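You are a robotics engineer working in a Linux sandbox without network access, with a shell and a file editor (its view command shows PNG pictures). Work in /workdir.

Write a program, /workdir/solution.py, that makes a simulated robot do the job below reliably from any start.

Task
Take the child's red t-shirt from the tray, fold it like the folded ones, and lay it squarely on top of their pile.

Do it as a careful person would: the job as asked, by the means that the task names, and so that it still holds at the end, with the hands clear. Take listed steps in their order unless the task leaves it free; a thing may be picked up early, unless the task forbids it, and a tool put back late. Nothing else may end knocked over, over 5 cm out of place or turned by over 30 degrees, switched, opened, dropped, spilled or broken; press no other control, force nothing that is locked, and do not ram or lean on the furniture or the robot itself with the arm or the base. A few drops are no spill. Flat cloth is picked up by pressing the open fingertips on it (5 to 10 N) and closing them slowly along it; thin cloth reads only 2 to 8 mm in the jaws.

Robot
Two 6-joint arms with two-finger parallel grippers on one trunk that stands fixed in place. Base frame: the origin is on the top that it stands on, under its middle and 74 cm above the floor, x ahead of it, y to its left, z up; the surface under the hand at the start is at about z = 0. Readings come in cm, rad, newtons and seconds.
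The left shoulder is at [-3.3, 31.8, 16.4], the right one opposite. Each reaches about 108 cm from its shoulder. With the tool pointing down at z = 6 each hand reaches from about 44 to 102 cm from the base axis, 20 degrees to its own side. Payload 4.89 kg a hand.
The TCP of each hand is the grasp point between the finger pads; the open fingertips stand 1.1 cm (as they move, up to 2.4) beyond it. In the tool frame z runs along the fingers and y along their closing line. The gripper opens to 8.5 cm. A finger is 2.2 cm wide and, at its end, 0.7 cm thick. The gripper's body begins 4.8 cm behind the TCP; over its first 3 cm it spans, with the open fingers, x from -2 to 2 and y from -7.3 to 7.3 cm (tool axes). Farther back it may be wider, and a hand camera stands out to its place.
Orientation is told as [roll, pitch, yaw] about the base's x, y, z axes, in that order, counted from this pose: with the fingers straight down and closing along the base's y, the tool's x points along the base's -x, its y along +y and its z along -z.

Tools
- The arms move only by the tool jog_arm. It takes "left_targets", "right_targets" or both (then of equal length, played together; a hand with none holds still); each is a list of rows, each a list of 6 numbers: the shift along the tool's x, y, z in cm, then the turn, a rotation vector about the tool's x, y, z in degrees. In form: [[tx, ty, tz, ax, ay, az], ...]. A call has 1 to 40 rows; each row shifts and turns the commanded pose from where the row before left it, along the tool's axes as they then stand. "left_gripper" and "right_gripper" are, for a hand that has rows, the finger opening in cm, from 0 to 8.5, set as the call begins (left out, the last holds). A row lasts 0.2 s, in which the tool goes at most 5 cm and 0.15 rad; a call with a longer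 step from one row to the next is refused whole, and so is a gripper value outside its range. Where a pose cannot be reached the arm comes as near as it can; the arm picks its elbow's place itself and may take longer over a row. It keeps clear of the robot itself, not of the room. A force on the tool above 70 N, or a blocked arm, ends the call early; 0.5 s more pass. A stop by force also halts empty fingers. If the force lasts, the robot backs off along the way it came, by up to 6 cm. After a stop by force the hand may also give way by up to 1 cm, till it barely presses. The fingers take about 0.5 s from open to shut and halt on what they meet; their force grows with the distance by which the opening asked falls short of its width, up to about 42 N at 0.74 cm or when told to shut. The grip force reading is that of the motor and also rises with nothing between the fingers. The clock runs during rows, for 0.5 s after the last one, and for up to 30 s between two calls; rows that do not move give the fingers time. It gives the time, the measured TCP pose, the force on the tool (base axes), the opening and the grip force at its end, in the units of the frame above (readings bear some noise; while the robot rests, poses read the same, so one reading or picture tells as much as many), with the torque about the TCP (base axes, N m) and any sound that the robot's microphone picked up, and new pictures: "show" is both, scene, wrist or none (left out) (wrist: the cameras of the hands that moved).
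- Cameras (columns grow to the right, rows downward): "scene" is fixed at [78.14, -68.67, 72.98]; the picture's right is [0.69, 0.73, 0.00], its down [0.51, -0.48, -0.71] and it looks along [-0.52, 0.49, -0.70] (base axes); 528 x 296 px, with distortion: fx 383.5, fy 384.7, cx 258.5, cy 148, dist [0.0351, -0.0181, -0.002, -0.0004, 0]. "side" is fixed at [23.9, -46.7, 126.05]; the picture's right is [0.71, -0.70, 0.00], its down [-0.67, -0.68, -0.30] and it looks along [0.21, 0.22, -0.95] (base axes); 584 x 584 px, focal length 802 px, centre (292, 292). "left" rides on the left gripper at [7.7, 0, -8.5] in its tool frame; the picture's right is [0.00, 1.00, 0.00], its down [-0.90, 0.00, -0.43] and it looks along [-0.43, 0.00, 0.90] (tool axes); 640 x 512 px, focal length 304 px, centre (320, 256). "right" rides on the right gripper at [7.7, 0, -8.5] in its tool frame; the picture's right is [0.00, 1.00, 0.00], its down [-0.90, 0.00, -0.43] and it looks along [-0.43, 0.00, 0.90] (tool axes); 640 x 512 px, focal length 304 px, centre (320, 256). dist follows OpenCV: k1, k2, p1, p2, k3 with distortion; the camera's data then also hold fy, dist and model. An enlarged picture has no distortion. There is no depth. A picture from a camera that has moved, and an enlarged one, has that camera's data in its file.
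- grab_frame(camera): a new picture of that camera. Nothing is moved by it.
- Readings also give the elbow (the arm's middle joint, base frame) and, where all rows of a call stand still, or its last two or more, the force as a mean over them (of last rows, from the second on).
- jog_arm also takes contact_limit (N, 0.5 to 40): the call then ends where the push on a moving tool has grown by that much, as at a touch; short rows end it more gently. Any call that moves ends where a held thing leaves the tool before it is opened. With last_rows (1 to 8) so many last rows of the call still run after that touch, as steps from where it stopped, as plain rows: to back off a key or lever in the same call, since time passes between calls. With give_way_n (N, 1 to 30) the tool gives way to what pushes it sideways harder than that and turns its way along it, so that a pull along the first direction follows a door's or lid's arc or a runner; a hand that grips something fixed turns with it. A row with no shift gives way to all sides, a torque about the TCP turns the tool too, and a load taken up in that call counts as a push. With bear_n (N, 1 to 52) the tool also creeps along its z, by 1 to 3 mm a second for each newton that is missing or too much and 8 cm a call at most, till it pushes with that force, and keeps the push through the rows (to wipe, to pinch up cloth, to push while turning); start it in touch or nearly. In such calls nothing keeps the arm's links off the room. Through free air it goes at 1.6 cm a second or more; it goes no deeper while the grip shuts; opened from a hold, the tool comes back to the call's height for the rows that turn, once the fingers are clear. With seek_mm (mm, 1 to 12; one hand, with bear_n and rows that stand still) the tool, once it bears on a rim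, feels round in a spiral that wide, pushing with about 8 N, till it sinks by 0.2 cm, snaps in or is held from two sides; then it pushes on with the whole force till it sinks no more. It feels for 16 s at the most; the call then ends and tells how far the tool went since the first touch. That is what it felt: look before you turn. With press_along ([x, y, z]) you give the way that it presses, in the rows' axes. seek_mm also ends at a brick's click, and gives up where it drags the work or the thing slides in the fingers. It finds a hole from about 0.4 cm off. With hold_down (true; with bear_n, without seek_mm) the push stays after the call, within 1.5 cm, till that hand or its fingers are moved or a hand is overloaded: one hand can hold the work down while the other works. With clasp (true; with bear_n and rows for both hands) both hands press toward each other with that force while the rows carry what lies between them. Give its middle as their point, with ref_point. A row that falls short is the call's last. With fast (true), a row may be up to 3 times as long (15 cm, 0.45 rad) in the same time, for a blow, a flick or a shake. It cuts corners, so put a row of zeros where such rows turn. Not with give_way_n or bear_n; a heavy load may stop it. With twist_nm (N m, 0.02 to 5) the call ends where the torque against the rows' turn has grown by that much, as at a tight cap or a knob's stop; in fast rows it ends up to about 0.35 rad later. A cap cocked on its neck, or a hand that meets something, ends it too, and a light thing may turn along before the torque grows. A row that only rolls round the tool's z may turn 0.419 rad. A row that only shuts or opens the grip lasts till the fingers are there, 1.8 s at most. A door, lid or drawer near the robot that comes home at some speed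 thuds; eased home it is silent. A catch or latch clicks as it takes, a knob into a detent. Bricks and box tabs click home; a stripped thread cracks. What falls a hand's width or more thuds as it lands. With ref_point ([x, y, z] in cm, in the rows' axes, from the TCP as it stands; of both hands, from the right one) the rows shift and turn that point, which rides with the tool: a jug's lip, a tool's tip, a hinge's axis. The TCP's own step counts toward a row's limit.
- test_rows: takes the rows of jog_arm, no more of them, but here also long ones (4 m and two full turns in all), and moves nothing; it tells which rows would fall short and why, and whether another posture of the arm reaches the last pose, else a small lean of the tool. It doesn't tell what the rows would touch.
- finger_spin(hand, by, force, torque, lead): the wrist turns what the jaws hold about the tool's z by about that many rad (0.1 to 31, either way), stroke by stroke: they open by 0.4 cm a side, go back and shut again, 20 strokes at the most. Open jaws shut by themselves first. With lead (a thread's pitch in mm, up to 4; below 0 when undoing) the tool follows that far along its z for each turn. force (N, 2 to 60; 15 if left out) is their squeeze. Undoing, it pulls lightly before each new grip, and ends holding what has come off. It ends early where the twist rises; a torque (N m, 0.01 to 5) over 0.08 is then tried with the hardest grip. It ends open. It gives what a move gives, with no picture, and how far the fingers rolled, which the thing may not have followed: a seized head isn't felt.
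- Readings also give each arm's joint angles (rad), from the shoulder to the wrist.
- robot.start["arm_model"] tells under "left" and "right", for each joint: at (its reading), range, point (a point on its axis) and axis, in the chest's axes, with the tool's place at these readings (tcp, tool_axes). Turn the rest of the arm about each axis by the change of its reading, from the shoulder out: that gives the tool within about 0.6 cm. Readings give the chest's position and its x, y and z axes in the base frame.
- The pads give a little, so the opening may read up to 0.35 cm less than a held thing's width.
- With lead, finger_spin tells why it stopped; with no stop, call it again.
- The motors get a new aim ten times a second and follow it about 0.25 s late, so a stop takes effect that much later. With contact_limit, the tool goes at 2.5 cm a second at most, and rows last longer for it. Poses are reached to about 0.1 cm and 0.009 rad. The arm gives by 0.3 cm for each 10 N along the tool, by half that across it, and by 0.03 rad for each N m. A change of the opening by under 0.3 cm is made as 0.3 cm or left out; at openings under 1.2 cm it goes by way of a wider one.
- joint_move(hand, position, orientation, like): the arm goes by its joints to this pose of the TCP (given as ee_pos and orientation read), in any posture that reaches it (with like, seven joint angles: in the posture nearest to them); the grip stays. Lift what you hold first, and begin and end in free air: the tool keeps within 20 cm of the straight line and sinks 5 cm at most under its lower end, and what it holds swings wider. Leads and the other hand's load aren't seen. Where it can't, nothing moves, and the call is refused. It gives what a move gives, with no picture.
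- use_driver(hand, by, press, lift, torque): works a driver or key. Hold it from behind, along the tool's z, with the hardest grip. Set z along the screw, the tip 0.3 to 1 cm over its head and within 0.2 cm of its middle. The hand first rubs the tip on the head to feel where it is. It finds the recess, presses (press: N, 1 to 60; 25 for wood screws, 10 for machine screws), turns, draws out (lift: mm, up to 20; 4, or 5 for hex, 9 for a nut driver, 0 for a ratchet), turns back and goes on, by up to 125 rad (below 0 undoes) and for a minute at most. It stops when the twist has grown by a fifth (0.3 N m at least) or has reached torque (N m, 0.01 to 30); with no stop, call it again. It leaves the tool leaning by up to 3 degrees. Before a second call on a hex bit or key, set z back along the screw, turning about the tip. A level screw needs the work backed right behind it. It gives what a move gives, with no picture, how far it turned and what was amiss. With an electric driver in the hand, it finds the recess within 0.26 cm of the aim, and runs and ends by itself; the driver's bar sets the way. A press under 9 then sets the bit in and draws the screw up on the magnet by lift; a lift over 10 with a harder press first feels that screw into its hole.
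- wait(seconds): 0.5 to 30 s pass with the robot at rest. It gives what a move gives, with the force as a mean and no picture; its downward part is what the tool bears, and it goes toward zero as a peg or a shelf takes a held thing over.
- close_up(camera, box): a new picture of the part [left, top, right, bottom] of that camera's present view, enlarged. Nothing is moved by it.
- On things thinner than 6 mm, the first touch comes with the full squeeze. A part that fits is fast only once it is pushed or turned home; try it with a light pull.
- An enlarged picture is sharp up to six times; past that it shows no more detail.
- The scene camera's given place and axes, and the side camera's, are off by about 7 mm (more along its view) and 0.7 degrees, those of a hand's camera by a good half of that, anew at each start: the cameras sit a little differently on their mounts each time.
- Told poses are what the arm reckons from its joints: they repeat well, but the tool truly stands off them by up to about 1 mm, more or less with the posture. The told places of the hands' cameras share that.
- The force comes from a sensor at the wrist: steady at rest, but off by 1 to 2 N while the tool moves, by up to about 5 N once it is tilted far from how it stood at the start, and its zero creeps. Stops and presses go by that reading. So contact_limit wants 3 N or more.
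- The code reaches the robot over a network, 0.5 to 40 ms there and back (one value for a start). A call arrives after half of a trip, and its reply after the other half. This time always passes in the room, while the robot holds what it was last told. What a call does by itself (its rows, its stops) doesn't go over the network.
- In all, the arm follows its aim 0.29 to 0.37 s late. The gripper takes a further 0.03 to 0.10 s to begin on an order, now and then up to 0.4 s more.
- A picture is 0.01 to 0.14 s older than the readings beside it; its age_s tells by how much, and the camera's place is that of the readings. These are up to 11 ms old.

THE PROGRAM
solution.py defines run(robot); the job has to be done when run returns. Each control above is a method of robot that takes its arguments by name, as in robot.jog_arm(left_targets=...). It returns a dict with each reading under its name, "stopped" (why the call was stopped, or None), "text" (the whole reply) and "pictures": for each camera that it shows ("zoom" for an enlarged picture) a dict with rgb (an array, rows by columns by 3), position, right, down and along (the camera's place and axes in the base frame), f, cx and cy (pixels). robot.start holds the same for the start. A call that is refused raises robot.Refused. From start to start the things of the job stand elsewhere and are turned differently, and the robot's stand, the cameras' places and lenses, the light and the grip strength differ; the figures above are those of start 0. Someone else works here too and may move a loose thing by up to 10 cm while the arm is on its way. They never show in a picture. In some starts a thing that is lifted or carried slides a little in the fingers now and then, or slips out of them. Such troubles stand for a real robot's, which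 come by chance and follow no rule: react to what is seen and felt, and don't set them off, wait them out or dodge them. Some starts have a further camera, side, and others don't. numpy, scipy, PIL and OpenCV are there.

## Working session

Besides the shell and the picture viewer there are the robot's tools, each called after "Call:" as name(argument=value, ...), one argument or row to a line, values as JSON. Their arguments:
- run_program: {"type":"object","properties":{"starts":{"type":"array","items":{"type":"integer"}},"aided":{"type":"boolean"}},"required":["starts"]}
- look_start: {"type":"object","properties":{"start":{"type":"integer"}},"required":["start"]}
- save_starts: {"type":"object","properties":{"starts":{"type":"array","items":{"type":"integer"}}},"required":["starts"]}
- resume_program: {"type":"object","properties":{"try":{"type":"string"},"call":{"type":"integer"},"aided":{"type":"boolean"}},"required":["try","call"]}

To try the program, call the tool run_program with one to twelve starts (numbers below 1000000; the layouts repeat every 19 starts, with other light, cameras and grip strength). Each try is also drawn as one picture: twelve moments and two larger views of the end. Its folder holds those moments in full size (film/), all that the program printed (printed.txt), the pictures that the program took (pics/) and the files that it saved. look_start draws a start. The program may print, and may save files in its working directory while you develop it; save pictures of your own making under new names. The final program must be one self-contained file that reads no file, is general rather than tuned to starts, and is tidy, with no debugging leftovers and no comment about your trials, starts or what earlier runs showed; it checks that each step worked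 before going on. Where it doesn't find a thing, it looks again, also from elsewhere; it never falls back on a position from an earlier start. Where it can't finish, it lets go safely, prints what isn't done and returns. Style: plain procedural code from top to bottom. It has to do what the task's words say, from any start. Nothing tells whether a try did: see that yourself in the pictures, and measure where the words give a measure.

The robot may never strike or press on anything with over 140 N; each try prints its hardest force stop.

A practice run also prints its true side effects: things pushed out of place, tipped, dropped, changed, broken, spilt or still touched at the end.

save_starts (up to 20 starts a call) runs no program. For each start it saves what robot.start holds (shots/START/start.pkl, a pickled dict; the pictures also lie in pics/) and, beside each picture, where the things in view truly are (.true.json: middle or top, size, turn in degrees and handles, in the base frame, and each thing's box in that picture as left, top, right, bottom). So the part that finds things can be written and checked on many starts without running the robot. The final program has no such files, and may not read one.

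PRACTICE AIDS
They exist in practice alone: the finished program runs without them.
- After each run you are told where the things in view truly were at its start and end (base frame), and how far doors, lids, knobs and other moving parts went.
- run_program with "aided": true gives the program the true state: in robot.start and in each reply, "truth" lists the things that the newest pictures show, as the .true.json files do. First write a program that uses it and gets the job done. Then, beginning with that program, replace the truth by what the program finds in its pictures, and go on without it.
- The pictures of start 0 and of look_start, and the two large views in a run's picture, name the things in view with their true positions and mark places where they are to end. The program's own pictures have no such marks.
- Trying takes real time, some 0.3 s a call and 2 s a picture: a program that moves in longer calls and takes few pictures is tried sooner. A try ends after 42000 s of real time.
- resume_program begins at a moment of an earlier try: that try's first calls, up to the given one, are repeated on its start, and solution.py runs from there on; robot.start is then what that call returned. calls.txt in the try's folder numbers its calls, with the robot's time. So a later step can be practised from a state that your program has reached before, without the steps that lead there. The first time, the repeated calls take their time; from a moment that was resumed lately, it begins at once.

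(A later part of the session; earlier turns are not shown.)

```bash
cd /workdir; cat dev/p35_shirt.py; cat dev/p4_plan.py
```

```text
# ---------------------------------------------------------------- finding the shirt

def find_shirt(view, z):
    """The shirt's cells, its outline and which of the outline is in sight; None if it is not there."""
    seed = find_patch([view], 1, z)
    if seed is None:
        return None
    places = square(seed, 48, 0.25)
    red, light = sample(view, "hue", places, z) > RED, sample(view, "light", places, z)
    depth = depth_in(world["table"], places)
    red &= (depth > 0) | (depth > -5) & (light > np.median(light[red & (depth > 0)]) - 0.5)
    labels, _ = ndimage.label(ndimage.binary_opening(red, iterations=2))
    mask = ndimage.binary_fill_holes(labels == 1 + np.bincount(labels.ravel(), minlength=2)[1:].argmax())
    if not mask.any():
        return None
    cells, outline = places[mask], places[mask & ~ndimage.binary_erosion(mask)]
    clear = shown(view, outline + unit(outline - cells.mean(0)), z)
    return {"cells": cells, "outline": outline, "clear": clear, "places": places, "mask": mask, "z": z,
            "area": mask.sum() * 0.25 ** 2, "hand": view["hand"]}


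def shirt_box(shirt):
    """The rectangle that the shirt fills best."""
    return fit_box(shirt["places"][::2, ::2], 2.0 * shirt["mask"][::2, ::2] - 1, shirt["cells"].mean(0), 0.5)


def extreme(places, toward):
    return places[(places @ toward).argmax()]


def tip_of(shirt, toward, radius=2.5):
    """The middle of the cloth that lies farthest out in a direction."""
    reach = shirt["cells"] @ toward
    end = extreme(shirt["cells"], toward)
    return shirt["cells"][(reach > reach.max() - radius) & (length(shirt["cells"] - end) < 3 * radius)].mean(0)


def far_ends(shirt, across=None):
    """The shirt's two ends in about this direction, or else in that of its greatest length."""
    if across is None:
        directions = direction(np.radians(np.arange(180)))
        across = directions[np.ptp(shirt["outline"] @ directions.T, axis=0).argmax()]
    for _ in range(3):
        ends = np.array([tip_of(shirt, across), tip_of(shirt, -across)])
        across = unit(ends[0] - ends[1])
    return ends


def hem_corners(shirt, down):
    """Places just inside the two corners that lie in this direction, the left one first."""
    return np.array([extreme(shirt["outline"], down + 0.6 * out) - 1.8 * down - 1.2 * out
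                     for out in (leftward(down), -leftward(down))])


def find_body(shirt):
    """The frame of a shirt that is spread out, from its collar toward its hem; None if it is not spread out."""
    box = shirt_box(shirt)
    box = turned(box, box["axes"][box["size"].argmax()])
    if np.abs(box["size"] - BODY + (2.5, 0)).max() > 6:
        return None
    v, u = to_frame(box, shirt["cells"]).T
    box = turned(box, -box["along"] * np.sign(v[np.abs(u) > box["size"][1] / 2].sum() or 1))
    v = to_frame(box, shirt["outline"])[:, 0]
    return frame(from_frame(box, (v.min(), 0)), box["along"], (np.ptp(v), box["size"][1]))


def lies_flat(shirt, body):
    """Whether the body has its full size and its corners, and both sleeves show."""
    v, u = to_frame(body, shirt["outline"]).T
    out = np.abs(u) - body["size"][1] / 2
    sleeves = [out[(side * u > 0) & (v < 20)].max(initial=0) for side in (1, -1)]
    corners = [(out + v - body["size"][0])[side * u > 0].max() for side in (1, -1)]
    print("   flat?", body["size"].round(1), np.round(sleeves, 1), np.round(corners, 1), np.abs(out[(v > 22) & (v < body["size"][0] - 5)]).max().round(1), shirt["area"])  # DEV
    return (np.all(np.abs(body["size"] - BODY) < 2.5) and min(sleeves) > 2 and min(corners) > -3.5
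            and np.abs(out[(v > 22) & (v < body["size"][0] - 5)]).max() < 2)


def shows_front(shirt, body):
    """Whether the deep neckline of the shirt's front is to be seen below the collar."""
    view = take_picture(shirt["hand"], raised(from_frame(body, (7, 0)), 0.5))
    grid = square(np.array([7.0, 0.0]), 7, 0.2)
    lines = seams(view, from_frame(body, grid + 0.1 * grid[..., 1:] ** 2 * (-1, 0)), 0.5)[:, 20:-20].mean(1)
    v = grid[:, 0, 0]
    print("   neck", (1000 * lines[::2]).astype(int).tolist())  # DEV
    return lines[(v > 4.5) & (v < 9)].max() > 1.6 * lines[v > 9.5].max()


def track(body, known, outline):
    """The frame, moved so that the known places in it lie on the outline again."""
    tree = cKDTree(outline)
    for _ in range(40):
        placed = from_frame(body, known)
        distances, nearest = tree.query(placed)
        good = distances <= np.percentile(distances, 85)
        old, new = placed[good], outline[nearest[good]]
        turn = np.angle(np.vdot((old - old.mean(0)) @ (1, 1j), (new - new.mean(0)) @ (1, 1j)))
        middle = from_frame(frame(new.mean(0), direction(turn)), body["middle"] - old.mean(0))
        body = frame(middle, direction(heading(body["along"]) + turn), body["size"])
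    return body


# ---------------------------------------------------------------- planning

def map_reach(hand):
    """What it costs the hand, in leaning and crowding, to have its fingertips at each place and level."""
    tips = np.stack([raised(square(0, REACH_HALF, REACH_CELL), z) for z in REACH_LEVELS], 2)
    costs = np.full(tips.shape[:-1], 60.0)
    for notches, bearing in [(0, 0)] + list(itertools.product(range(1, 6), np.arange(12) * np.pi / 6)):
        axes = leaning(bearing, 0, notches * NOTCH, 0)
        lean_cost = np.where(tips[..., 2] < 5, 2 if notches < 3 else 4, 0.5) * notches ** 2
        q = joints_for(hand, tips - FINGERTIP * axes[:, 2], axes) * [1, 1, 1, 1, 1, 0]
        open_cells = np.isfinite(q).all(-1) & (lean_cost < costs)
        cost = lean_cost[open_cells] + crowding(clearance(hand, q[open_cells], PARKED))
        costs[open_cells] = np.minimum(costs[open_cells], cost)
    return costs


def reach_cost(hand, tips):
    cells = (tips - [-REACH_HALF, -REACH_HALF, REACH_LEVELS[0]]) / [REACH_CELL, REACH_CELL, np.diff(REACH_LEVELS)[0]]
    return ndimage.map_coordinates(world["reach"][hand], np.moveaxis(cells, -1, 0), order=1, mode="nearest")


def level_line(first, second):
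    """The line between two places on the table, as a capsule."""
    first, second = np.broadcast_arrays(raised(first[..., None, :2], 0), raised(second[..., None, :2], 0.01))
    return first, second, np.zeros(1)


def tangle_cost(left, right):
    """What it costs that the arms come near each other, or cross, with the hands at these places."""
    return 0.08 * np.clip(20 - gap(level_line(SHOULDER["left"], left), level_line(SHOULDER["right"], right)), 0, None) ** 2


def snag_cost(first, second, margin=8):
    """What it costs that cloth hanging between two places comes near the mast or an arm's foot."""
    feet = np.array([[0, 0, 0], *(SHOULDER[hand] * [1, 1, 0] for hand in HANDS)])
    room = gap(level_line(first, second), (feet, feet - [[9, 0, 0], [1, 0, 0], [1, 0, 0]], np.array([2, 8, 8])))
    return 0.1 * np.clip(margin - room, 0, None) ** 2 + 100 * (room < 0)


def free_depth(places):
    """How far the places are inside the bare part of the table."""
    depths = [depth_in(world["table"], places), -depth_in(world["pile"], places) - BOARD_MARGIN, length(places) - 7]
    depths += [length(places - SHOULDER[hand][:2]) - 9 for hand in HANDS]
    if world["tray"]:
        depths.append(-depth_in(world["tray"], places))
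    return np.min(depths, 0)


def stroke_lines(kind, span, sense):
    """The ways of the two hands' fingertips through a stroke. Sense 1 has the left hand on the stroke's left."""
    corners = np.insert(STROKES[kind]["way"] + [(-1.5, 2), (0, 1)], 1, 1, axis=1)
    line = subdivide(corners, np.ceil(length(np.diff(corners, axis=0)) / 4.5))
    return np.array([line * [1, side * span / 2, 1] for side in (sense, -sense)])


def best_sites(kind, span, sense):
    """Frames in which a stroke could end, each with its cost, the best first."""
    stroke, lines = STROKES[kind], stroke_lines(kind, span, sense)
    middles = square(0, REACH_HALF, 2.0).reshape(-1, 2)
    middles = middles[free_depth(middles) > 0]
    alongs = np.tile(direction(np.radians(np.arange(0, 360, 5))), (len(middles), 1))
    middles, cost = middles.repeat(72, 0), np.zeros(len(alongs))

    def placed(along, left, z=0.5):
        return raised(middles + along * alongs + left * leftward(alongs), z)

    outline = subdivide(stroke["body"], np.ceil(length(np.diff(stroke["body"], axis=0)) / 4))
    inner = outline[1::3] * (1, 0.3)
    for (along, left), side in itertools.product(np.r_[outline, inner], (1, -1)):
        depth = free_depth(placed(along, side * left)[:, :2])
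        cost += 0.02 * np.clip(5 - depth, 0, None) ** 2 + (4 if kind == "hem" else 1.5) * np.clip(1 - depth, 0, None) ** 2
        middles, alongs, cost = middles[cost < 60], alongs[cost < 60], cost[cost < 60]
    for left, right in np.moveaxis(lines, 1, 0)[::-3]:
        left, right = placed(*left), placed(*right)
        cost += 0.3 * (reach_cost("left", left) + reach_cost("right", right)) + 0.5 * snag_cost(left, right)
        cost += tangle_cost(left, right)
        middles, alongs, cost = middles[cost < 60], alongs[cost < 60], cost[cost < 60]
    for (along, left), side in itertools.product(stroke["sleeves"], (1, -1)):
        cost += 0.5 * np.clip(3 - free_depth(placed(along, side * left)[:, :2]), 0, None) ** 2
    for (along, left), side in itertools.product(stroke["either"], (1, -1)):
        cost += np.minimum(*(reach_cost(hand, placed(along, side * left)) for hand in HANDS))
    for along, left in stroke["both"]:
        left, right = placed(along, sense * left), placed(along, -sense * left)
        cost += reach_cost("left", left) + reach_cost("right", right) + tangle_cost(left, right)
        cost += sum(0.5 * np.clip(4 - free_depth(grip[:, :2]), 0, None) ** 2 for grip in (left, right))
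    sites = []
    while len(sites) < stroke["choices"] and cost.size and cost.min() < 80:
        best = cost.argmin()
        sites.append((cost[best], frame(middles[best], alongs[best])))
        cost[length(middles - middles[best]) + 25 * length(alongs - alongs[best]) < 7] = np.inf
    return sites


def arcs(hands, start, end, count):
    """The best curved ways for these hands between two places of the fingertips, with their costs."""
    share = np.linspace(0, 1, count)[:, None]
    bends = square(0, 42, 7).reshape(-1, 1, 2)
    ways = (1 - share) * start[:2] + share * end[:2] + 2 * share * (1 - share) * bends
    ways = raised(ways, np.interp(np.arange(count), [0, min(7, count - 1)], [start[2], end[2]]))
    costs = sum(0.4 * reach_cost(hand, ways).sum(1) for hand in hands) + 0.002 * length(bends[:, 0]) ** 2
    best = np.argsort(costs)[:20]
    return ways[best], costs[best]


def carry_route(starts, ends, span):
    """The ways of both hands that carry the shirt between them, and their cost."""
    count = max(int(length(ends - starts).max() / 3.8) + 3, 8)
    (left, left_cost), (right, right_cost) = (arcs([hand], *way, count) for hand, *way in zip(HANDS, starts, ends))
    left, right = np.broadcast_arrays(left[:, None], right)
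    costs = snag_cost(left, right) + 0.3 * tangle_cost(left, right) + np.clip(length(left - right) - span, 0, None) ** 2
    costs = costs.sum(-1) + left_cost[:, None] + right_cost
    best = np.unravel_index(costs.argmin(), costs.shape)
    return np.array([left[best], right[best]]), costs[best] + 0.1 * count


def postures(hand, tips, closings, aheads, stiffness):
    """The joint angles and their costs for every orientation of the tool at every place of a path.

    The orientations are a grid: jaws this way round or that, and notches of leaning across and along
    the closing line and of twist. Each place has a stiffness against each of the three kinds of notch.
    """
    flip, side, ahead, twist = np.meshgrid([1, -1], np.arange(-5, 6), np.arange(-5, 6), np.arange(-6, 7), indexing="ij")
    for tip, closing, wanted, stiff in zip(tips, closings, aheads, stiffness):
        axes = leaning(closing + (flip < 0) * np.pi, side * NOTCH, flip * wanted + ahead * NOTCH, twist * NOTCH)
        q = joints_for(hand, tip - FINGERTIP * axes[..., 2], axes)
        cost = stiff[0] * side ** 2.0 + stiff[1] * ahead ** 2 + stiff[2] * twist ** 2
        usable = (cost < 30) & (np.abs(q[..., 5]) < 2.6) & np.isfinite(q).all(-1)
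        cost[usable] += crowding(clearance(hand, q[usable]))
        yield q, np.where(usable & (cost < 100), cost, np.inf)


def cheapest_way(hand, grid, other_way):
    """The cheapest sequence of postures in which the orientation changes by a notch at most, and its cost.

    The shoulder cannot turn through straight behind, so all postures keep to one side of that.
    """
    totals, toll = [], 0.3
    pan_side = np.sign(np.nansum([q[..., 0].flat[cost.argmin()] for q, cost in grid]))
    for (q, cost), other_q in zip(grid, other_way):
        before = totals[-1] if totals else np.zeros(cost.shape)
        for axis in (1, 2, 3):
            before = np.minimum(before, ndimage.minimum_filter1d(before, 3, axis, mode="nearest") + toll)
        total = np.where(pan_side * q[..., 0] > -2.4, before + cost, np.inf)
        usable = np.isfinite(total)
        if not usable.any():
            return np.inf, None
        if other_q is not None:
            arm = pick(links(hand, q[usable]), slice(2, None))
            total[usable] += crowding(gap(arm, links(OTHER[hand], other_q)) - KEEP_OFF)
        totals.append(total)
    cells = np.moveaxis(np.indices(totals[0].shape), 0, -1)
    tolls, way = 0, []
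    for total, (q, _) in zip(totals[::-1], grid[::-1]):
        cell = np.unravel_index((total + tolls).argmin(), total.shape)
        way.insert(0, q[cell])
        steps = np.abs(cells - cell)
        tolls = np.where((steps.max(-1) > 1) | (steps[..., 0] > 0), np.inf, toll * steps.sum(-1))
    return totals[-1].min(), np.array(way)


def plan(paths):
    """The cost and the joint angles for the hands along their paths; None if there are none. An idle arm is parked."""
    grids = {hand: list(postures(hand, *path)) for hand, path in paths.items()}
    ways = {hand: itertools.repeat(None if hand in paths else PARKED) for hand in HANDS}
    costs = {}
    for hand in list(paths) * len(paths):
        costs[hand], ways[hand] = cheapest_way(hand, grids[hand], ways[OTHER[hand]])
        if ways[hand] is None:
            return np.inf, None
    for hand in paths:
        other_way = ways[OTHER[hand]] if OTHER[hand] in paths else PARKED
        if clearance(hand, ways[hand], other_way).min() < 0 or np.abs(np.diff(ways[hand], axis=0)).max() > 1.2:
            return np.inf, None
    return sum(costs.values()), {hand: ways[hand] for hand in paths}


def stiffness_along(count, air, end):
    """Stiff at the pinch, where both fingertips must touch, and as given in the air and at the end."""
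    stiffness = np.tile(np.array(air, float), (count, 1))
    stiffness[:PINCH + 2] = [0.3, 0.5, 0.3]
    stiffness[PINCH - 1:PINCH + 1] = [3.5, 99, 4]
    stiffness[-3:] = end
    return stiffness


def pass_options(kind, grips, span, sites, side=0):
    """The ways of both hands' fingertips from the grips through a stroke, with cost and site, the best first.

    The first grip is to end on the stroke's left (side 1), on its right (-1) or on either (0).
    """
    heights = APPROACH + (4.5, 9, 13.5)
    lifts = np.array([raised(np.tile(grip, (len(heights), 1)), heights) for grip in grips])
    options = []
    for sense, order in [(sense, order) for sense in sites for order in (1, -1) if side in (0, sense * order)]:
        starts, lines = lifts[::order], stroke_lines(kind, span, sense)
        pinch_cost = tangle_cost(*starts[:, 0]) + sum(reach_cost(*task)[PINCH] for task in zip(HANDS, starts))
        for cost, site in sites[sense] if pinch_cost < 60 else ():
            strokes = raised(from_frame(site, lines[..., :2]), lines[..., 2])
            route, route_cost = carry_route(starts[:, -1], strokes[:, 0], span)
            if pinch_cost + route_cost < 80:
                tips = np.concatenate([starts, route[:, 1:-1], strokes], 1)
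                options.append((cost + pinch_cost + route_cost, tips, dict(site, kind=kind, side=sense * order, order=order)))
    return sorted(options, key=lambda option: option[0])


def best_pass(kind, options):
    """The cost, the joint angles and the site of the option that the arms can best follow; else None."""
    best = None
    for rough_cost, tips, site in options:
        if best and best[0] < rough_cost + 3:
            break
        count = tips.shape[1]
        closings = np.unwrap(heading(tips[0] - tips[1])) + (0 if kind == "hem" else np.pi / 2)
        stiffness = stiffness_along(count, [0.08, 0.08, 0.02], [0.4, 0.4, 0.6 if kind == "hem" else 0.03])
        cost, ways = plan({hand: (way, closings, np.zeros(count), stiffness) for hand, way in zip(HANDS, tips)})
        print("   option", round(rough_cost, 1), site["kind"], site["side"] * site["order"], site["middle"], round(np.degrees(heading(site["along"]))), "dp", round(cost, 1))  # DEV
        cost = rough_cost + 0.5 * cost + (0.4 * folding_cost(site) if ways and kind == "hem" else 0)
        if ways and (not best or cost < best[0]):
            best = cost, ways, site
    return best


def plan_pass(kind, grips, span, side):
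    """Joint angles for both hands to pinch the grips, carry the shirt and lay it down, and the site.

    Where the mast stands between the shirt and all good sites, the plan is for a relay instead: the
    shirt is put down where the hands can take hold of it anew and go on.
    """
    sites = {sense: best_sites(kind, span, sense) for sense in (1, -1)}
    best = best_pass(kind, pass_options(kind, grips, span, sites, side)[:10])
    if best:
        return best[1:]
    relays = []
    for option in pass_options("relay", grips, span, {sense: best_sites("relay", span, sense) for sense in (1, -1)}):
        ends = option[1][::option[2]["order"], -1, :2]
        onward = pass_options(kind, ends, span, {sense: sites[sense][:2] for sense in sites}, side)
        relays += [(option[0] + onward[0][0], option, onward[:2])] if onward else []
    for rough_cost, option, onward in sorted(relays, key=lambda relay: relay[0])[:12]:
        second = (not best or best[0] > rough_cost + 6) and best_pass(kind, onward)
        first = second and best_pass(kind, [option])
        if first and (not best or first[0] + second[0] < best[0]):
            best = first[0] + second[0], *first[1:]
    if not best:
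        raise Setback("the hands have no way to spread the shirt from where it lies")
    return best[1:]


def plan_course(courses, half):
    """The cost and the joint angles for the best of these courses of the fingertips.

    Both hands go this far to the course's sides, or else one keeps to it, by preference one that is out.
    """
    teams = [dict(zip(HANDS, (side, -side))) for side in (half, -half)] if half else [{hand: 0} for hand in HANDS]
    choices = [(np.inf, None)]
    for team, course in itertools.product(teams, courses):
        tips, closings, *rest = course(team)
        across = raised(leftward(direction(closings)), 0)
        paths = {hand: (tips + offset * across, closings, *rest) for hand, offset in team.items()}
        crossed = half and tangle_cost(paths["left"][0], paths["right"][0]).max() > 30
        if not crossed and all(reach_cost(hand, path[0]).max() < 55 for hand, path in paths.items()):
            cost, ways = plan(paths)
            choices.append((cost + 3 * sum(np.allclose(joints(hand), PARKED, atol=0.05) for hand in team), ways))
    return min(choices, key=lambda choice: choice[0])


def plan_fold(grip, goal, end_height, half=0, lean=0.6):
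    """Joint angles to pinch the grip and take it over to the goal in an arch, with the fingers trailing."""
    reach = length(goal - grip)
    angles = np.linspace(0, np.pi, max(8, int(reach / 3)))[1:]
    shares = (1 - np.cos(angles)) / 2
    arch = raised(grip + shares[:, None] * (goal - grip), 0.3 + (end_height - 0.3) * shares + 0.41 * reach * np.sin(angles))
    tips = np.concatenate([raised(np.tile(grip, (PINCH + 1, 1)), APPROACH), arch])
    aheads = np.r_[np.zeros(PINCH + 1), -lean * angles / np.pi]
    course = tips, np.full(len(tips), heading(goal - grip)), aheads, stiffness_along(len(tips), [0.6, 0.2, 1.5], [1, 0.5, 3])
    return plan_course([lambda hands: course], half)


def plan_transfer(source, lift, target, lay, half=0, crosswise=0.0):
    """Joint angles to pinch the bundle, lift it, turn it and lay it down.

    The lift and the lay are rows of (along, height, lean) in the frames of the source and the target.
    """
    lift = np.r_[[(lift[0][0], lift[0][1] + z, 0) for z in APPROACH], lift[1:]]
    leans = [np.asarray(line)[:, 2] for line in (lift, lay)]
    lift, lay = (raised(from_frame(box, np.asarray(line)[:, :2] * (1, 0)), np.asarray(line)[:, 1])
                 for box, line in ((source, lift), (target, lay)))
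    first = heading(source["along"])
    shortest = wrap(heading(target["along"]) - first)

    def course(hands, turn):
        count = int(max(length(lay[0] - lift[-1]) / 3.8, abs(turn) / 0.2)) + 3
        ways, costs = arcs(hands, lift[-1], lay[0], count)
        route = ways[(costs + snag_cost(ways, ways, 14).sum(1)).argmin()]
        tips = np.concatenate([lift, route[1:-1], lay])
        closings = first + crosswise + turn * np.clip((np.arange(len(tips)) - len(lift) + 1) / (count - 1), 0, 1)
        stiffness = stiffness_along(len(tips), [0.4, 0.15, 0.1], [1.5, 0.3, 99])
        stiffness[-len(lay):, 2] = 99
        return tips, closings, np.r_[leans[0], np.zeros(count - 2), leans[1]], stiffness

    turns = shortest, shortest - np.copysign(2 * np.pi, shortest)
    return plan_course([functools.partial(course, turn=turn) for turn in turns], half)


def lay_line(size, floor, gathered, lean, height):
    """The way that lays a bundle down, collar first, when so much of its folded end is gathered in the jaws."""
    end, hang = size / 2 - gathered - 0.5, size - gathered
    corners = np.array([(-hang - 4.5, hang + 8.5, 0), (-hang - 3, hang + 4.5, 0), (-3, 4.5, lean / 2), (0, height, lean)])
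    return subdivide(corners, [1, 5, 1]) + (end, floor, 0)


def peel_line(start, way, top):
    """The way that peels a bundle off the table from a pinch at the start, forward (1) or backward (-1)."""
    heights = np.linspace(0.8, top, int(top / 4) + 2)
    return np.stack([start + way * np.minimum(0.7 * (heights - 0.8), 14), heights, 0 * heights], -1)


def plan_carry(bundle, pile):
    """Joint angles for one hand to pinch the bundle's fold, let it hang, turn it and lay it on the pile."""
    lay = lay_line(pile["size"][0], PILE_HEIGHT, 7.3, -0.35, 2)
    return plan_transfer(turned(bundle, -bundle["along"]), peel_line(3.2 - bundle["size"][0] / 2, 1, lay[0, 1]), pile, lay)


def folding_cost(site):
    """What the folds and the carry to the pile cost over the usual, if the shirt's hem is laid down at this site."""
    moves = [[(v, side * u), (v, side * (18 - u))] for v, u in ((-30, 20), (-1, 15)) for side in (1, -1)]
    costs = [plan_fold(*from_frame(site, move), 1.5)[0] for move in moves + [[(0, 0), (-34, 0)]]]
    costs.append(plan_carry(frame(from_frame(site, (-30, 0)), site["along"], (24, 18)), world["pile"])[0])
    print("      folding", np.round(costs, 1))  # DEV
    return np.clip(np.array(costs) - 5, 0, 150).sum()
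```

```bash
cd /workdir; cat dev/p5_steps.py; cat dev/x_log.py; cat dev/x_exp.py
```

```text
# ---------------------------------------------------------------- seeing where things are

def survey():
    """Look round for the table, first ahead and then behind. Gives the places of the shirt and the pile."""
    views = [look(disc(np.array([42, -32]), 34))]
    for middle in np.array([(42, 32), (-36, 36), (-30, -10), (-36, -45), (70, 0)]):
        views.append(look(disc(middle, 34)))
        world["table"] = find_table(views)
        red, yellow = find_patch(views, 1, 2), find_patch(views, -1, PILE_HEIGHT)
        if yellow is None and "pile" in world:
            yellow = world["pile"]["middle"]
        if red is not None and yellow is not None and (len(views) > 3 or min(red[0], yellow[0]) > 10):
            return red, yellow
    raise Setback("the shirt or the pile is not to be found")


def see_pile(seed):
    """Note where the pile is now."""
    eyes = []
    for _ in range(3):
        view = look(disc(seed, 20), eyes)
        pile = find_pile(view)
        if pile:
            world["pile"] = pile
            return
        eyes.append(view["eye"])
        seed = find_patch([view], -1, PILE_HEIGHT)
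        seed = survey()[1] if seed is None else seed
    raise Setback("the pile is not to be seen as a whole")


def see_shirt(places, z=0.5):
    """The shirt, which should lie about these places. It is looked at from elsewhere till all of it shows."""
    eyes, best = [], None
    for _ in range(4):
        view = look(places, eyes)
        shirt = find_shirt(view, z)
        if shirt is None:
            places = disc(survey()[0], 25)
            continue
        if best is None or shirt["clear"].mean() > best["clear"].mean():
            best = dict(shirt, view=view)
        if best["clear"].mean() > 0.98 - 0.05 * len(eyes):
            return best
        eyes.append(view["eye"])
        places = surroundings(shirt, 4)
    raise Setback("the shirt is not to be seen as a whole")


def surroundings(shirt, margin):
    """Some places round the shirt, and its middle."""
    ring = [extreme(shirt["outline"], out) + margin * out for out in direction(np.arange(20) * np.pi / 10)]
    return np.array(ring + [shirt["cells"].mean(0)])


def unmoved(hand, shirt, place):
    """Whether the hand's camera shows the shirt's outline round this place as it was."""
    now = find_shirt(take_picture(hand), shirt["z"])
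    near = now and now["outline"][now["clear"] & (length(now["outline"] - place) < 12)]
    if near is None or len(near) < 20:
        return False
    print("   hover", hand, len(near), np.percentile(cKDTree(shirt["outline"]).query(near)[0], [25, 50, 75]).round(1))  # DEV
    return np.median(cKDTree(shirt["outline"]).query(near)[0]) < 1.3


# ---------------------------------------------------------------- handling cloth

def opening(hand):
    return world["reading"][hand + "_opening"]


def holding(hands):
    return all(opening(hand) > 0.05 for hand in hands)


def let_go(hands, grip):
    """Open the jaws this far and draw the hands back from the cloth."""
    stay(hands, 1, grip)
    paths = {}
    for hand in hands:
        tcp, axes = pose(hand)
        drifts = square(0, 6, 2.0).reshape(-1, 2)
        goals = tcp + 3 * UP - 8 * axes[:, 2] + raised(drifts, 0) if tcp[2] < 25 else tcp + raised(drifts, 0)
        ways = joints_for(hand, tcp + np.linspace(0.25, 1, 4)[:, None, None] * (goals - tcp), axes)
        costs = crowding(clearance(hand, ways, joints(OTHER[hand]))).sum(0) + 0.5 * length(drifts) ** 2
        paths[hand] = [(goals[costs.argmin()], axes)]
    follow(paths, 3)


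def pinch(ways, shirt, grip, force=6):
    """Bring the hands down at the start of their ways and pinch up the cloth. Tells whether all of them hold it."""
    travel({hand: ways[hand][0] if hand in ways else PARKED for hand in HANDS})
    if not any(unmoved(hand, shirt, tool_pose(hand, way[PINCH])[0][:2]) for hand, way in ways.items()):
        print("The shirt is not where it was.")
        return False
    follow(poses(ways, slice(1, PINCH)), 4.2, grip)
    for hand, path in poses(ways, slice(PINCH, PINCH + 1)).items():
        follow({hand: path}, contact_limit=5)
    stay(ways, 2, bear_n=force)
    stay(ways, 1, 0, bear_n=force)
    print("   pinch", [(hand, opening(hand), np.round(pose(hand)[0], 1).tolist(), round(np.degrees(np.arccos(-pose(hand)[1][2, 2])))) for hand in ways])  # DEV
    if holding(ways):
        return True
    print("The pinch missed the cloth.")
    let_go(ways, grip)
    return False


def haul(paths, step):
    """Move hands that hold cloth. If it leaves one of them, they go on, so that the rest of it is put down."""
    for _ in paths:
        try:
            return follow(paths, step)
        except Setback:
            if "left the tool" not in (world["reading"]["stopped"] or ""):
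                raise
            print("The cloth slipped from a hand.")
            offsets = sum(length(np.array([tcp for tcp, _ in path]) - pose(hand)[0]) for hand, path in paths.items())
            paths = {hand: path[min(offsets.argmin() + 1, len(path) - 1):] for hand, path in paths.items()}
    return follow(paths, step)


def haul_apart(ways, step):
    """Haul the shirt with both hands, which part by degrees and no farther than the cloth between them lets them."""
    (left, left_axes), (right, right_axes) = (tool_pose(hand, ways[hand][PINCH + 1:]) for hand in HANDS)
    apart = left - right + FINGERTIP * (left_axes - right_axes)[..., 2]
    allowed, first = length(apart[0]), 0
    while first < len(apart):
        pull = np.subtract(world["reading"]["right_force"], world["reading"]["left_force"]) / 2
        taut = first > 0 and dot(pull, unit(apart[first - 1])) > 9
        print("   apart", round(allowed, 1), dot(pull, unit(apart[first - 1])).round(1))  # DEV
        allowed += -2.5 if taut else 3.5
        wider = np.flatnonzero(length(apart[first:]) > allowed)
        part = slice(first, len(apart) if taut or not wider.size else first + wider[0] + 1)
        excess = unit(apart) * np.clip(length(apart) - allowed, 0, None)[:, None] / 2
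        haul({"left": list(zip(left - excess, left_axes))[part],
              "right": list(zip(right + excess, right_axes))[part]}, step)
        first = part.stop


# ---------------------------------------------------------------- the job

def make_pass(shirt, kind, grips, side):
    """Take the shirt up by two places and lay it down in a stroke. Gives it anew, and the site if it was moved."""
    span = length(grips[0] - grips[1]) + 1 if kind == "hem" else SLEEVE_SPAN
    ways, site = plan_pass(kind, grips, span, side)
    print("pass", kind, side, grips.round(1).tolist(), site["kind"], site["side"] * site["order"], site["middle"], round(np.degrees(heading(site["along"]))))  # DEV
    if not pinch(ways, shirt, 4):
        return see_shirt(surroundings(shirt, 6), shirt["z"]), None
    haul_apart(ways, 4.6)
    held = holding(HANDS)
    let_go(HANDS, 3)
    covered = np.array(STROKES[site["kind"]]["body"] + STROKES[site["kind"]]["sleeves"] + [(0, span / 2 + 2)])
    return see_shirt(from_frame(site, np.r_[covered, covered * (1, -1)])), dict(site, held=held)


def spread_shirt(shirt):
    """Lay the shirt flat on its face. Gives the shirt and the frame of its body.

    Hanging by its sleeves shakes it out and settles which face is up; a stroke by the hem then smooths it.
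    """
    last, side, hem_passes = None, 1, 0
    for _ in range(10):
        body = find_body(shirt)
        if body and lies_flat(shirt, body):
            if not shows_front(shirt, body):
                return shirt, body
            outline = to_frame(body, shirt["outline"])
            kind, side = "sleeves", -1
            grips = from_frame(body, [side_grip(outline, -1, "sleeve"), side_grip(outline, 1, "sleeve")])
        elif last and last["kind"] == "relay":
            kind, grips = "sleeves", far_ends(shirt, last["side"] * leftward(last["along"]))
        elif last and last["kind"] == "sleeves" or body and hem_passes < 3:
            kind, side = "hem", 1
            grips = hem_corners(shirt, -last["along"] if last and last["kind"] == "sleeves" else body["along"])
        else:
            kind, side = "sleeves", 1
            grips = np.array(sorted(far_ends(shirt), key=lambda end: length(end - SHOULDER["left"][:2])))
        shirt, site = make_pass(shirt, kind, grips, side)
        if site:
            last = site if site["held"] else None
            hem_passes = hem_passes + 1 if kind == "hem" else 0
    raise Setback("the shirt would not lie flat")


def fold(shirt, grip, goal, width, end_height, allowance=0.0):
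    """Pinch the shirt at the grip with jaws this wide and lay that place on the goal.

    A thick pinch has used up cloth, so the way is shortened by the allowance for each cm in the jaws.
    """
    cost, ways = plan_fold(grip, goal, end_height)
    if ways is None:
        raise Setback("neither hand has a way for the next fold")
    print("fold", grip.round(1), goal.round(1), list(ways), round(cost, 1))  # DEV
    if pinch(ways, shirt, width):
        (hand, path), = poses(ways, slice(PINCH + 1, None)).items()
        extra = allowance * (0.28 - min(opening(hand), 0.5)) * unit(goal - grip)
        haul({hand: [(tcp + raised(extra * share, 0), axes)
                     for (tcp, axes), share in zip(path, np.linspace(0, 1, len(path)))]}, 3)
        let_go(ways, 2.5)


def side_grip(outline, side, part):
    """The place just inside a sleeve's end or a corner of the hem, in the frame of the body."""
    outline = outline[side * outline[:, 1] > 0]
    if part == "hem":
        v = extreme(outline, (1, side))[0] - 2.5
        return np.array([v, outline[np.abs(outline[:, 0] - v) < 0.5, 1].mean() - 0.9 * side])
    outline = outline[outline[:, 0] < 21]
    end = extreme(outline, (0, side))
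    return end + 1.8 * unit(outline[length(outline - end) < 4.5].mean(0) - end)


def fold_sides(shirt, body):
    """Fold each side in, its sleeve first, to the width of the pile. Gives the shirt and the frame of its body."""
    half = world["pile"]["size"][1] / 2
    flat = to_frame(body, shirt["outline"])
    for side, part in itertools.product((1, -1), ("sleeve", "hem")):
        crease = half - 0.2 if part == "hem" else half - 0.15 - 0.35 * side
        v, u = side_grip(flat, side, part)
        goal = (v - 1.5 * (part == "hem"), 2 * side * crease - u)
        for _ in range(3):
            outline = to_frame(body, shirt["outline"])
            grip = side_grip(outline, side, part)
            fold(shirt, *from_frame(body, [grip, goal]), 4, *((1.2,) if part == "hem" else (1.8, 13)))
            shirt = see_shirt(surroundings(shirt, 2))
            body = track(body, outline[side * outline[:, 1] < 3], shirt["outline"])
            v, u = to_frame(body, shirt["outline"]).T
            print("   sides", side, part, widths(body, shirt))  # DEV
            if (side * u[v > 30 if part == "hem" else v < 18]).max() < half + 2.5:
                break
        else:
            raise Setback(f"a {part} would not stay folded in")
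    return shirt, body


def fold_hem_up(shirt):
    """Fold the strip to the length of the pile. Gives the shirt and its box, which points from collar to fold."""
    strip = shirt["box"]
    crease = world["pile"]["size"][0] + 1.5
    for _ in range(3):
        v, u = to_frame(strip, shirt["outline"]).T
        grip = v[(np.abs(u) < 3) & (v > 0)].mean() - 2.3
        fold(shirt, *from_frame(strip, [(grip, 0), (2 * (v.min() + crease) - grip, 0)]), 6.5, 2.4)
        shirt = see_shirt(surroundings(shirt, 2), 1.2)
        strip = shirt["box"] = turned(shirt_box(shirt), strip["along"])
        print("   cross", strip["size"], widths(strip, shirt))  # DEV
        if strip["size"][0] < crease + 3:
            return shirt
        if strip["size"][0] < BODY[0] - 6:
            break
    raise Setback("the hem would not stay folded up")


def put_on_pile(shirt):
    """Turn the bundle over onto the pile."""
    for _ in range(3):
        see_pile(world["pile"]["middle"])
        pile = world["pile"]
        cost, ways = plan_carry(shirt["box"], pile)
        if ways is None:
            cost, ways = plan_carry(shirt["box"], turned(pile, -pile["along"]))
        if ways is None:
            raise Setback("neither hand has a way to the pile")
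        print("carry", pile["middle"].round(1), pile["size"], round(np.degrees(heading(pile["along"])), 1), list(ways), round(cost, 1))  # DEV
        if pinch(ways, shirt, 8.3):
            first_lay = -7
            haul(poses(ways, slice(PINCH + 1, first_lay)), 2.5)
            take_picture(*ways)  # DEV
            haul(poses(ways, slice(first_lay, None)), 2.5)
            let_go(ways, 3.5)
            return
        along = shirt["box"]["along"]
        shirt = see_shirt(surroundings(shirt, 6), 1.2)
        shirt["box"] = turned(shirt_box(shirt), along)
    raise Setback("the bundle could not be pinched")


def do_job():
    red, yellow = survey()
    see_pile(yellow)
    shirt = see_shirt(disc(red, 20), 1.0)
    world["tray"] = find_tray(shirt["view"], shirt["cells"].mean(0))
    shirt, body = spread_shirt(shirt)
    shirt, body = fold_sides(shirt, body)
    shirt["box"] = turned(shirt_box(shirt), body["along"])
    shirt = fold_hem_up(shirt)
    put_on_pile(shirt)
    shirt = see_shirt(disc(world["pile"]["middle"], 20), PILE_HEIGHT + 1)
    print("   result", widths(world["pile"], shirt))  # DEV
    take_picture(shirt["hand"], raised(world["pile"]["middle"], 6))  # DEV


def run(robot):
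    dev_start(robot)  # DEV
    world.update(robot=robot, reading=robot.start, reach={hand: map_reach(hand) for hand in HANDS},
                 offsets=dict.fromkeys(HANDS, np.zeros(3)))
    try:
        do_job()
    except (Setback, robot.Refused) as setback:
        print(f"The shirt is not folded on the pile: {setback}.")


def widths(F, shirt):
    q = to_frame(F, shirt["outline"]); lo, hi = q[:, 0].min(), q[:, 0].max(); o = []
    for v in lo + (hi - lo) * np.array([.1, .25, .4, .55, .7, .85, .95]):
        k = abs(q[:, 0] - v) < .4
        if k.any(): o.append('%.1f/%.1f' % (q[k, 1].min(), q[k, 1].max()))
    return ' '.join(o) + ' v %.1f %.1f' % (lo, hi)


def dev_start(robot):
    import builtins, time, pickle
    log = open('log.txt', 'w', buffering=1); t0 = time.time()
    def say(*a):
        builtins.print('%5.1f %4d' % (world.get("reading", {}).get("time_s", 0), time.time() - t0), *a, file=log)
        if not str(a[0]).startswith((' ', 'pass', 'fold', 'carry')): builtins.print(*a)
    G = globals(); G['print'] = say
    real_take, real_jog, views = take_picture, jog, []
    def take(*a):
        v = real_take(*a); views.append({k: v[k] for k in ('eye', 'axes', 'lens', 'hand', 'q', 'other_q')})
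        pickle.dump(dict(views=views, **{k: world.get(k) for k in ('table', 'tray', 'pile')}), open('state.pkl', 'wb'))
        return v
    def jog2(rows, grip=None, **o):
        s = real_jog(rows, grip, **o)
        if s and 'contact_limit' not in o: say('   STOP', s)
        return s
    G['take_picture'], G['jog'] = take, jog2


def observe(hand, target, toward, way, dist=38):
    """Put the idle hand's camera at the side of the target, looking about in direction toward."""
    best = None
    for d, z, az, roll in itertools.product((dist, dist + 8), (14, 20, 27), (0, .25, -.25), (0, np.pi, .8, -.8, 1.57, -1.57)):
        eye = raised(target[:2] - d * direction(heading(toward) + az), z + target[2] - 8); a = unit(target - eye)
        r = unit(np.cross(a, UP)); cam = np.array([r, np.cross(a, r), a])
        cam = Rotation.from_rotvec([0, 0, roll]).as_matrix() @ Rotation.from_rotvec([.12, 0, 0]).as_matrix().T @ cam
        axes = (CAMERA_AXES.T @ cam).T; q = joints_for(hand, eye - axes @ CAMERA_PLACE, axes)
        if not np.isfinite(q).all() or tool_pose(hand, q)[0][2] < 12: continue
        c = crowding(clearance(OTHER[hand], way, q).min() - 1) + crowding(clearance(hand, q)) + .15 * z + 3 * abs(az) + abs(np.sin(roll)) + .1 * d
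        if c < 50 and (best is None or c < best[0]): best = c, q
    if best:
        route = free_route(hand, joints(hand), best[1], joints(OTHER[hand]))
        if route is not None and len(route) > 1: follow(poses({hand: even_rows(hand, route)}), grip=WIDE_OPEN)


def snap(hand, target, r=130):
    m = to_pixels(*camera_pose(*pose(hand)), np.asarray(target)[None])[0].clip(r, 2 * PICTURE_MIDDLE - r - 1)
    world["robot"].close_up(camera=hand, box=np.r_[m - r, m + r].astype(int).tolist())


def x_relook(shirt, along, z=1.2, places=None, tag=''):
    shirt = see_shirt(surroundings(shirt, 3) if places is None else places, z)
    shirt["box"] = turned(shirt_box(shirt), along)
    print("   box", tag, shirt["box"]["size"], widths(shirt["box"], shirt))
    return shirt


def x_cross(shirt, kind, d=3.0, width=4, lean=.6):
    strip = shirt["box"]; v, u = to_frame(strip, shirt["outline"]).T
    crease = v.min() + world["pile"]["size"][0] + (2 if kind == "hem" else .5)
    s = 1 if kind == "hem" else -1
    end = (s * v > (s * v).max() - 5); lo, hi = u[end].min(), u[end].max(); mid, half = (lo + hi) / 2, (hi - lo) / 2 - 1.4
    edge = np.mean([s * (s * v)[np.abs(u - mid - k * half) < .6].max() for k in (1, -1)])
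    grip = edge - s * (d - width / 2)
    cost, ways = plan_fold(*from_frame(strip, [(grip, mid), (2 * crease - grip, 0)]), 2.4, half, lean)
    print("cross", kind, d, round(half, 1), round(cost, 1))
    if not pinch(ways, shirt, width): raise Setback("missed")
    haul(poses(ways, slice(PINCH + 1, None)), 3)
    for h in HANDS: take_picture(h)
    let_go(HANDS, 4)
    return x_relook(shirt, s * strip["along"], tag=kind)


def x_move(shirt, kind, target, floor, half=0, **o):
    """kind: flip, drag (Q), level (P), levelv"""
    box = shirt["box"]; v = to_frame(box, shirt["outline"])[:, 0]; L = np.ptp(v); fold_end = box["size"][0] / 2
    width, d = o.get("width", 8.3), o.get("d", 7.3); inset = d - width / 2
    if kind == "flip":
        lay = lay_line(max(L, 22), floor, d, o.get("lean", -.35), 2); src = turned(box, -box["along"]); lift = peel_line(inset - fold_end, 1, lay[0, 1])
    elif kind == "drag":
        lay = lay_line(max(L, 22), floor, d - .8, 0, 1.5); src = box; lift = peel_line(fold_end - inset, -1, lay[0, 1])
    else:
        src = box; m = (v.min() + v.max()) / 2; top = floor + 13
        lift = [(m, z, 0) for z in np.linspace(.8, top, 5)]; lay = [(0, z, 0) for z in np.linspace(top, floor + 2.5, 5)]
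    cost, ways = plan_transfer(src, lift, target, lay, half, np.pi / 2 * (kind == "level"))
    print("move", kind, half, o, round(cost, 1), ways and list(ways))
    if not pinch(ways, shirt, width, o.get("force", 6)): raise Setback("missed")
    eye = OTHER[list(ways)[0]] if not half else None; spot = raised(target["middle"], floor + 6)
    def shot(dz=0):
        if eye: snap(eye, spot + dz * UP)
    n = len(lay)
    haul(poses(ways, slice(PINCH + 1, 1 - n)), 2.5)
    if eye:
        side = leftward(target["along"]); observe(eye, spot, side * np.sign(side[1]) * (1 if eye == "right" else -1), ways[OTHER[eye]][-n:])
    shot(6)
    if half:
        for h in HANDS: take_picture(h)
    haul(poses(ways, slice(1 - n, -2)), 2.5); shot()
    haul(poses(ways, slice(-2, None)), 2.5); shot()
    if kind.startswith("level"):
        stay(ways, 2, bear_n=3); print("   down", [pose(h)[0].round(1) for h in ways]); shot(); stay(ways, 1, 8.5); shot()
    elif kind == "drag":
        follow({h: [(pose(h)[0] + raised(3 * target["along"], 0), pose(h)[1])] for h in ways}, 1.2, grip=8.3); shot()
    else:
        stay(ways, 1, 8.3); shot()
    let_go(ways, 8.5); shot()
    shirt = x_relook(shirt, target["along"], floor + 1.2, disc(target["middle"], 18), kind)
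    print("   result", widths(target, shirt))
    return shirt


def x_table_flip(shirt):
    box = shirt["box"]
    return x_move(shirt, "flip", turned(box, -box["along"]), 0, box["size"][1] / 2 - 2, width=6, d=5)


def do_job():
    import os
    start = int(os.getcwd().split("start")[-1].split("_")[0]); recipe = RECIPES[start]
    red, yellow = survey()
    see_pile(yellow)
    shirt = see_shirt(disc(red, 20), 1.0)
    world["tray"] = find_tray(shirt["view"], shirt["cells"].mean(0))
    shirt, body = spread_shirt(shirt)
    shirt, body = fold_sides(shirt, body)
    shirt["box"] = turned(shirt_box(shirt), body["along"])
    recipe(shirt, world["pile"])


H = PILE_HEIGHT
RECIPES = {
    437: lambda s, p: x_move(x_cross(s, "collar", 2.2, 3.5, .9), "level", p, H, width=8.5, force=9),
    446: lambda s, p: x_move(x_cross(s, "collar", 3, 4, .6), "drag", p, H),
    456: lambda s, p: x_move(x_cross(s, "hem"), "flip", p, H, lean=-.6),
    465: lambda s, p: x_move(x_table_flip(x_cross(s, "hem")), "level", p, H, width=8.5, force=9),
    475: lambda s, p: x_move(x_cross(s, "hem"), "flip", p, H, 7, width=6, d=5),
    484: lambda s, p: x_move(x_table_flip(x_cross(s, "hem")), "drag", p, H),
}
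```

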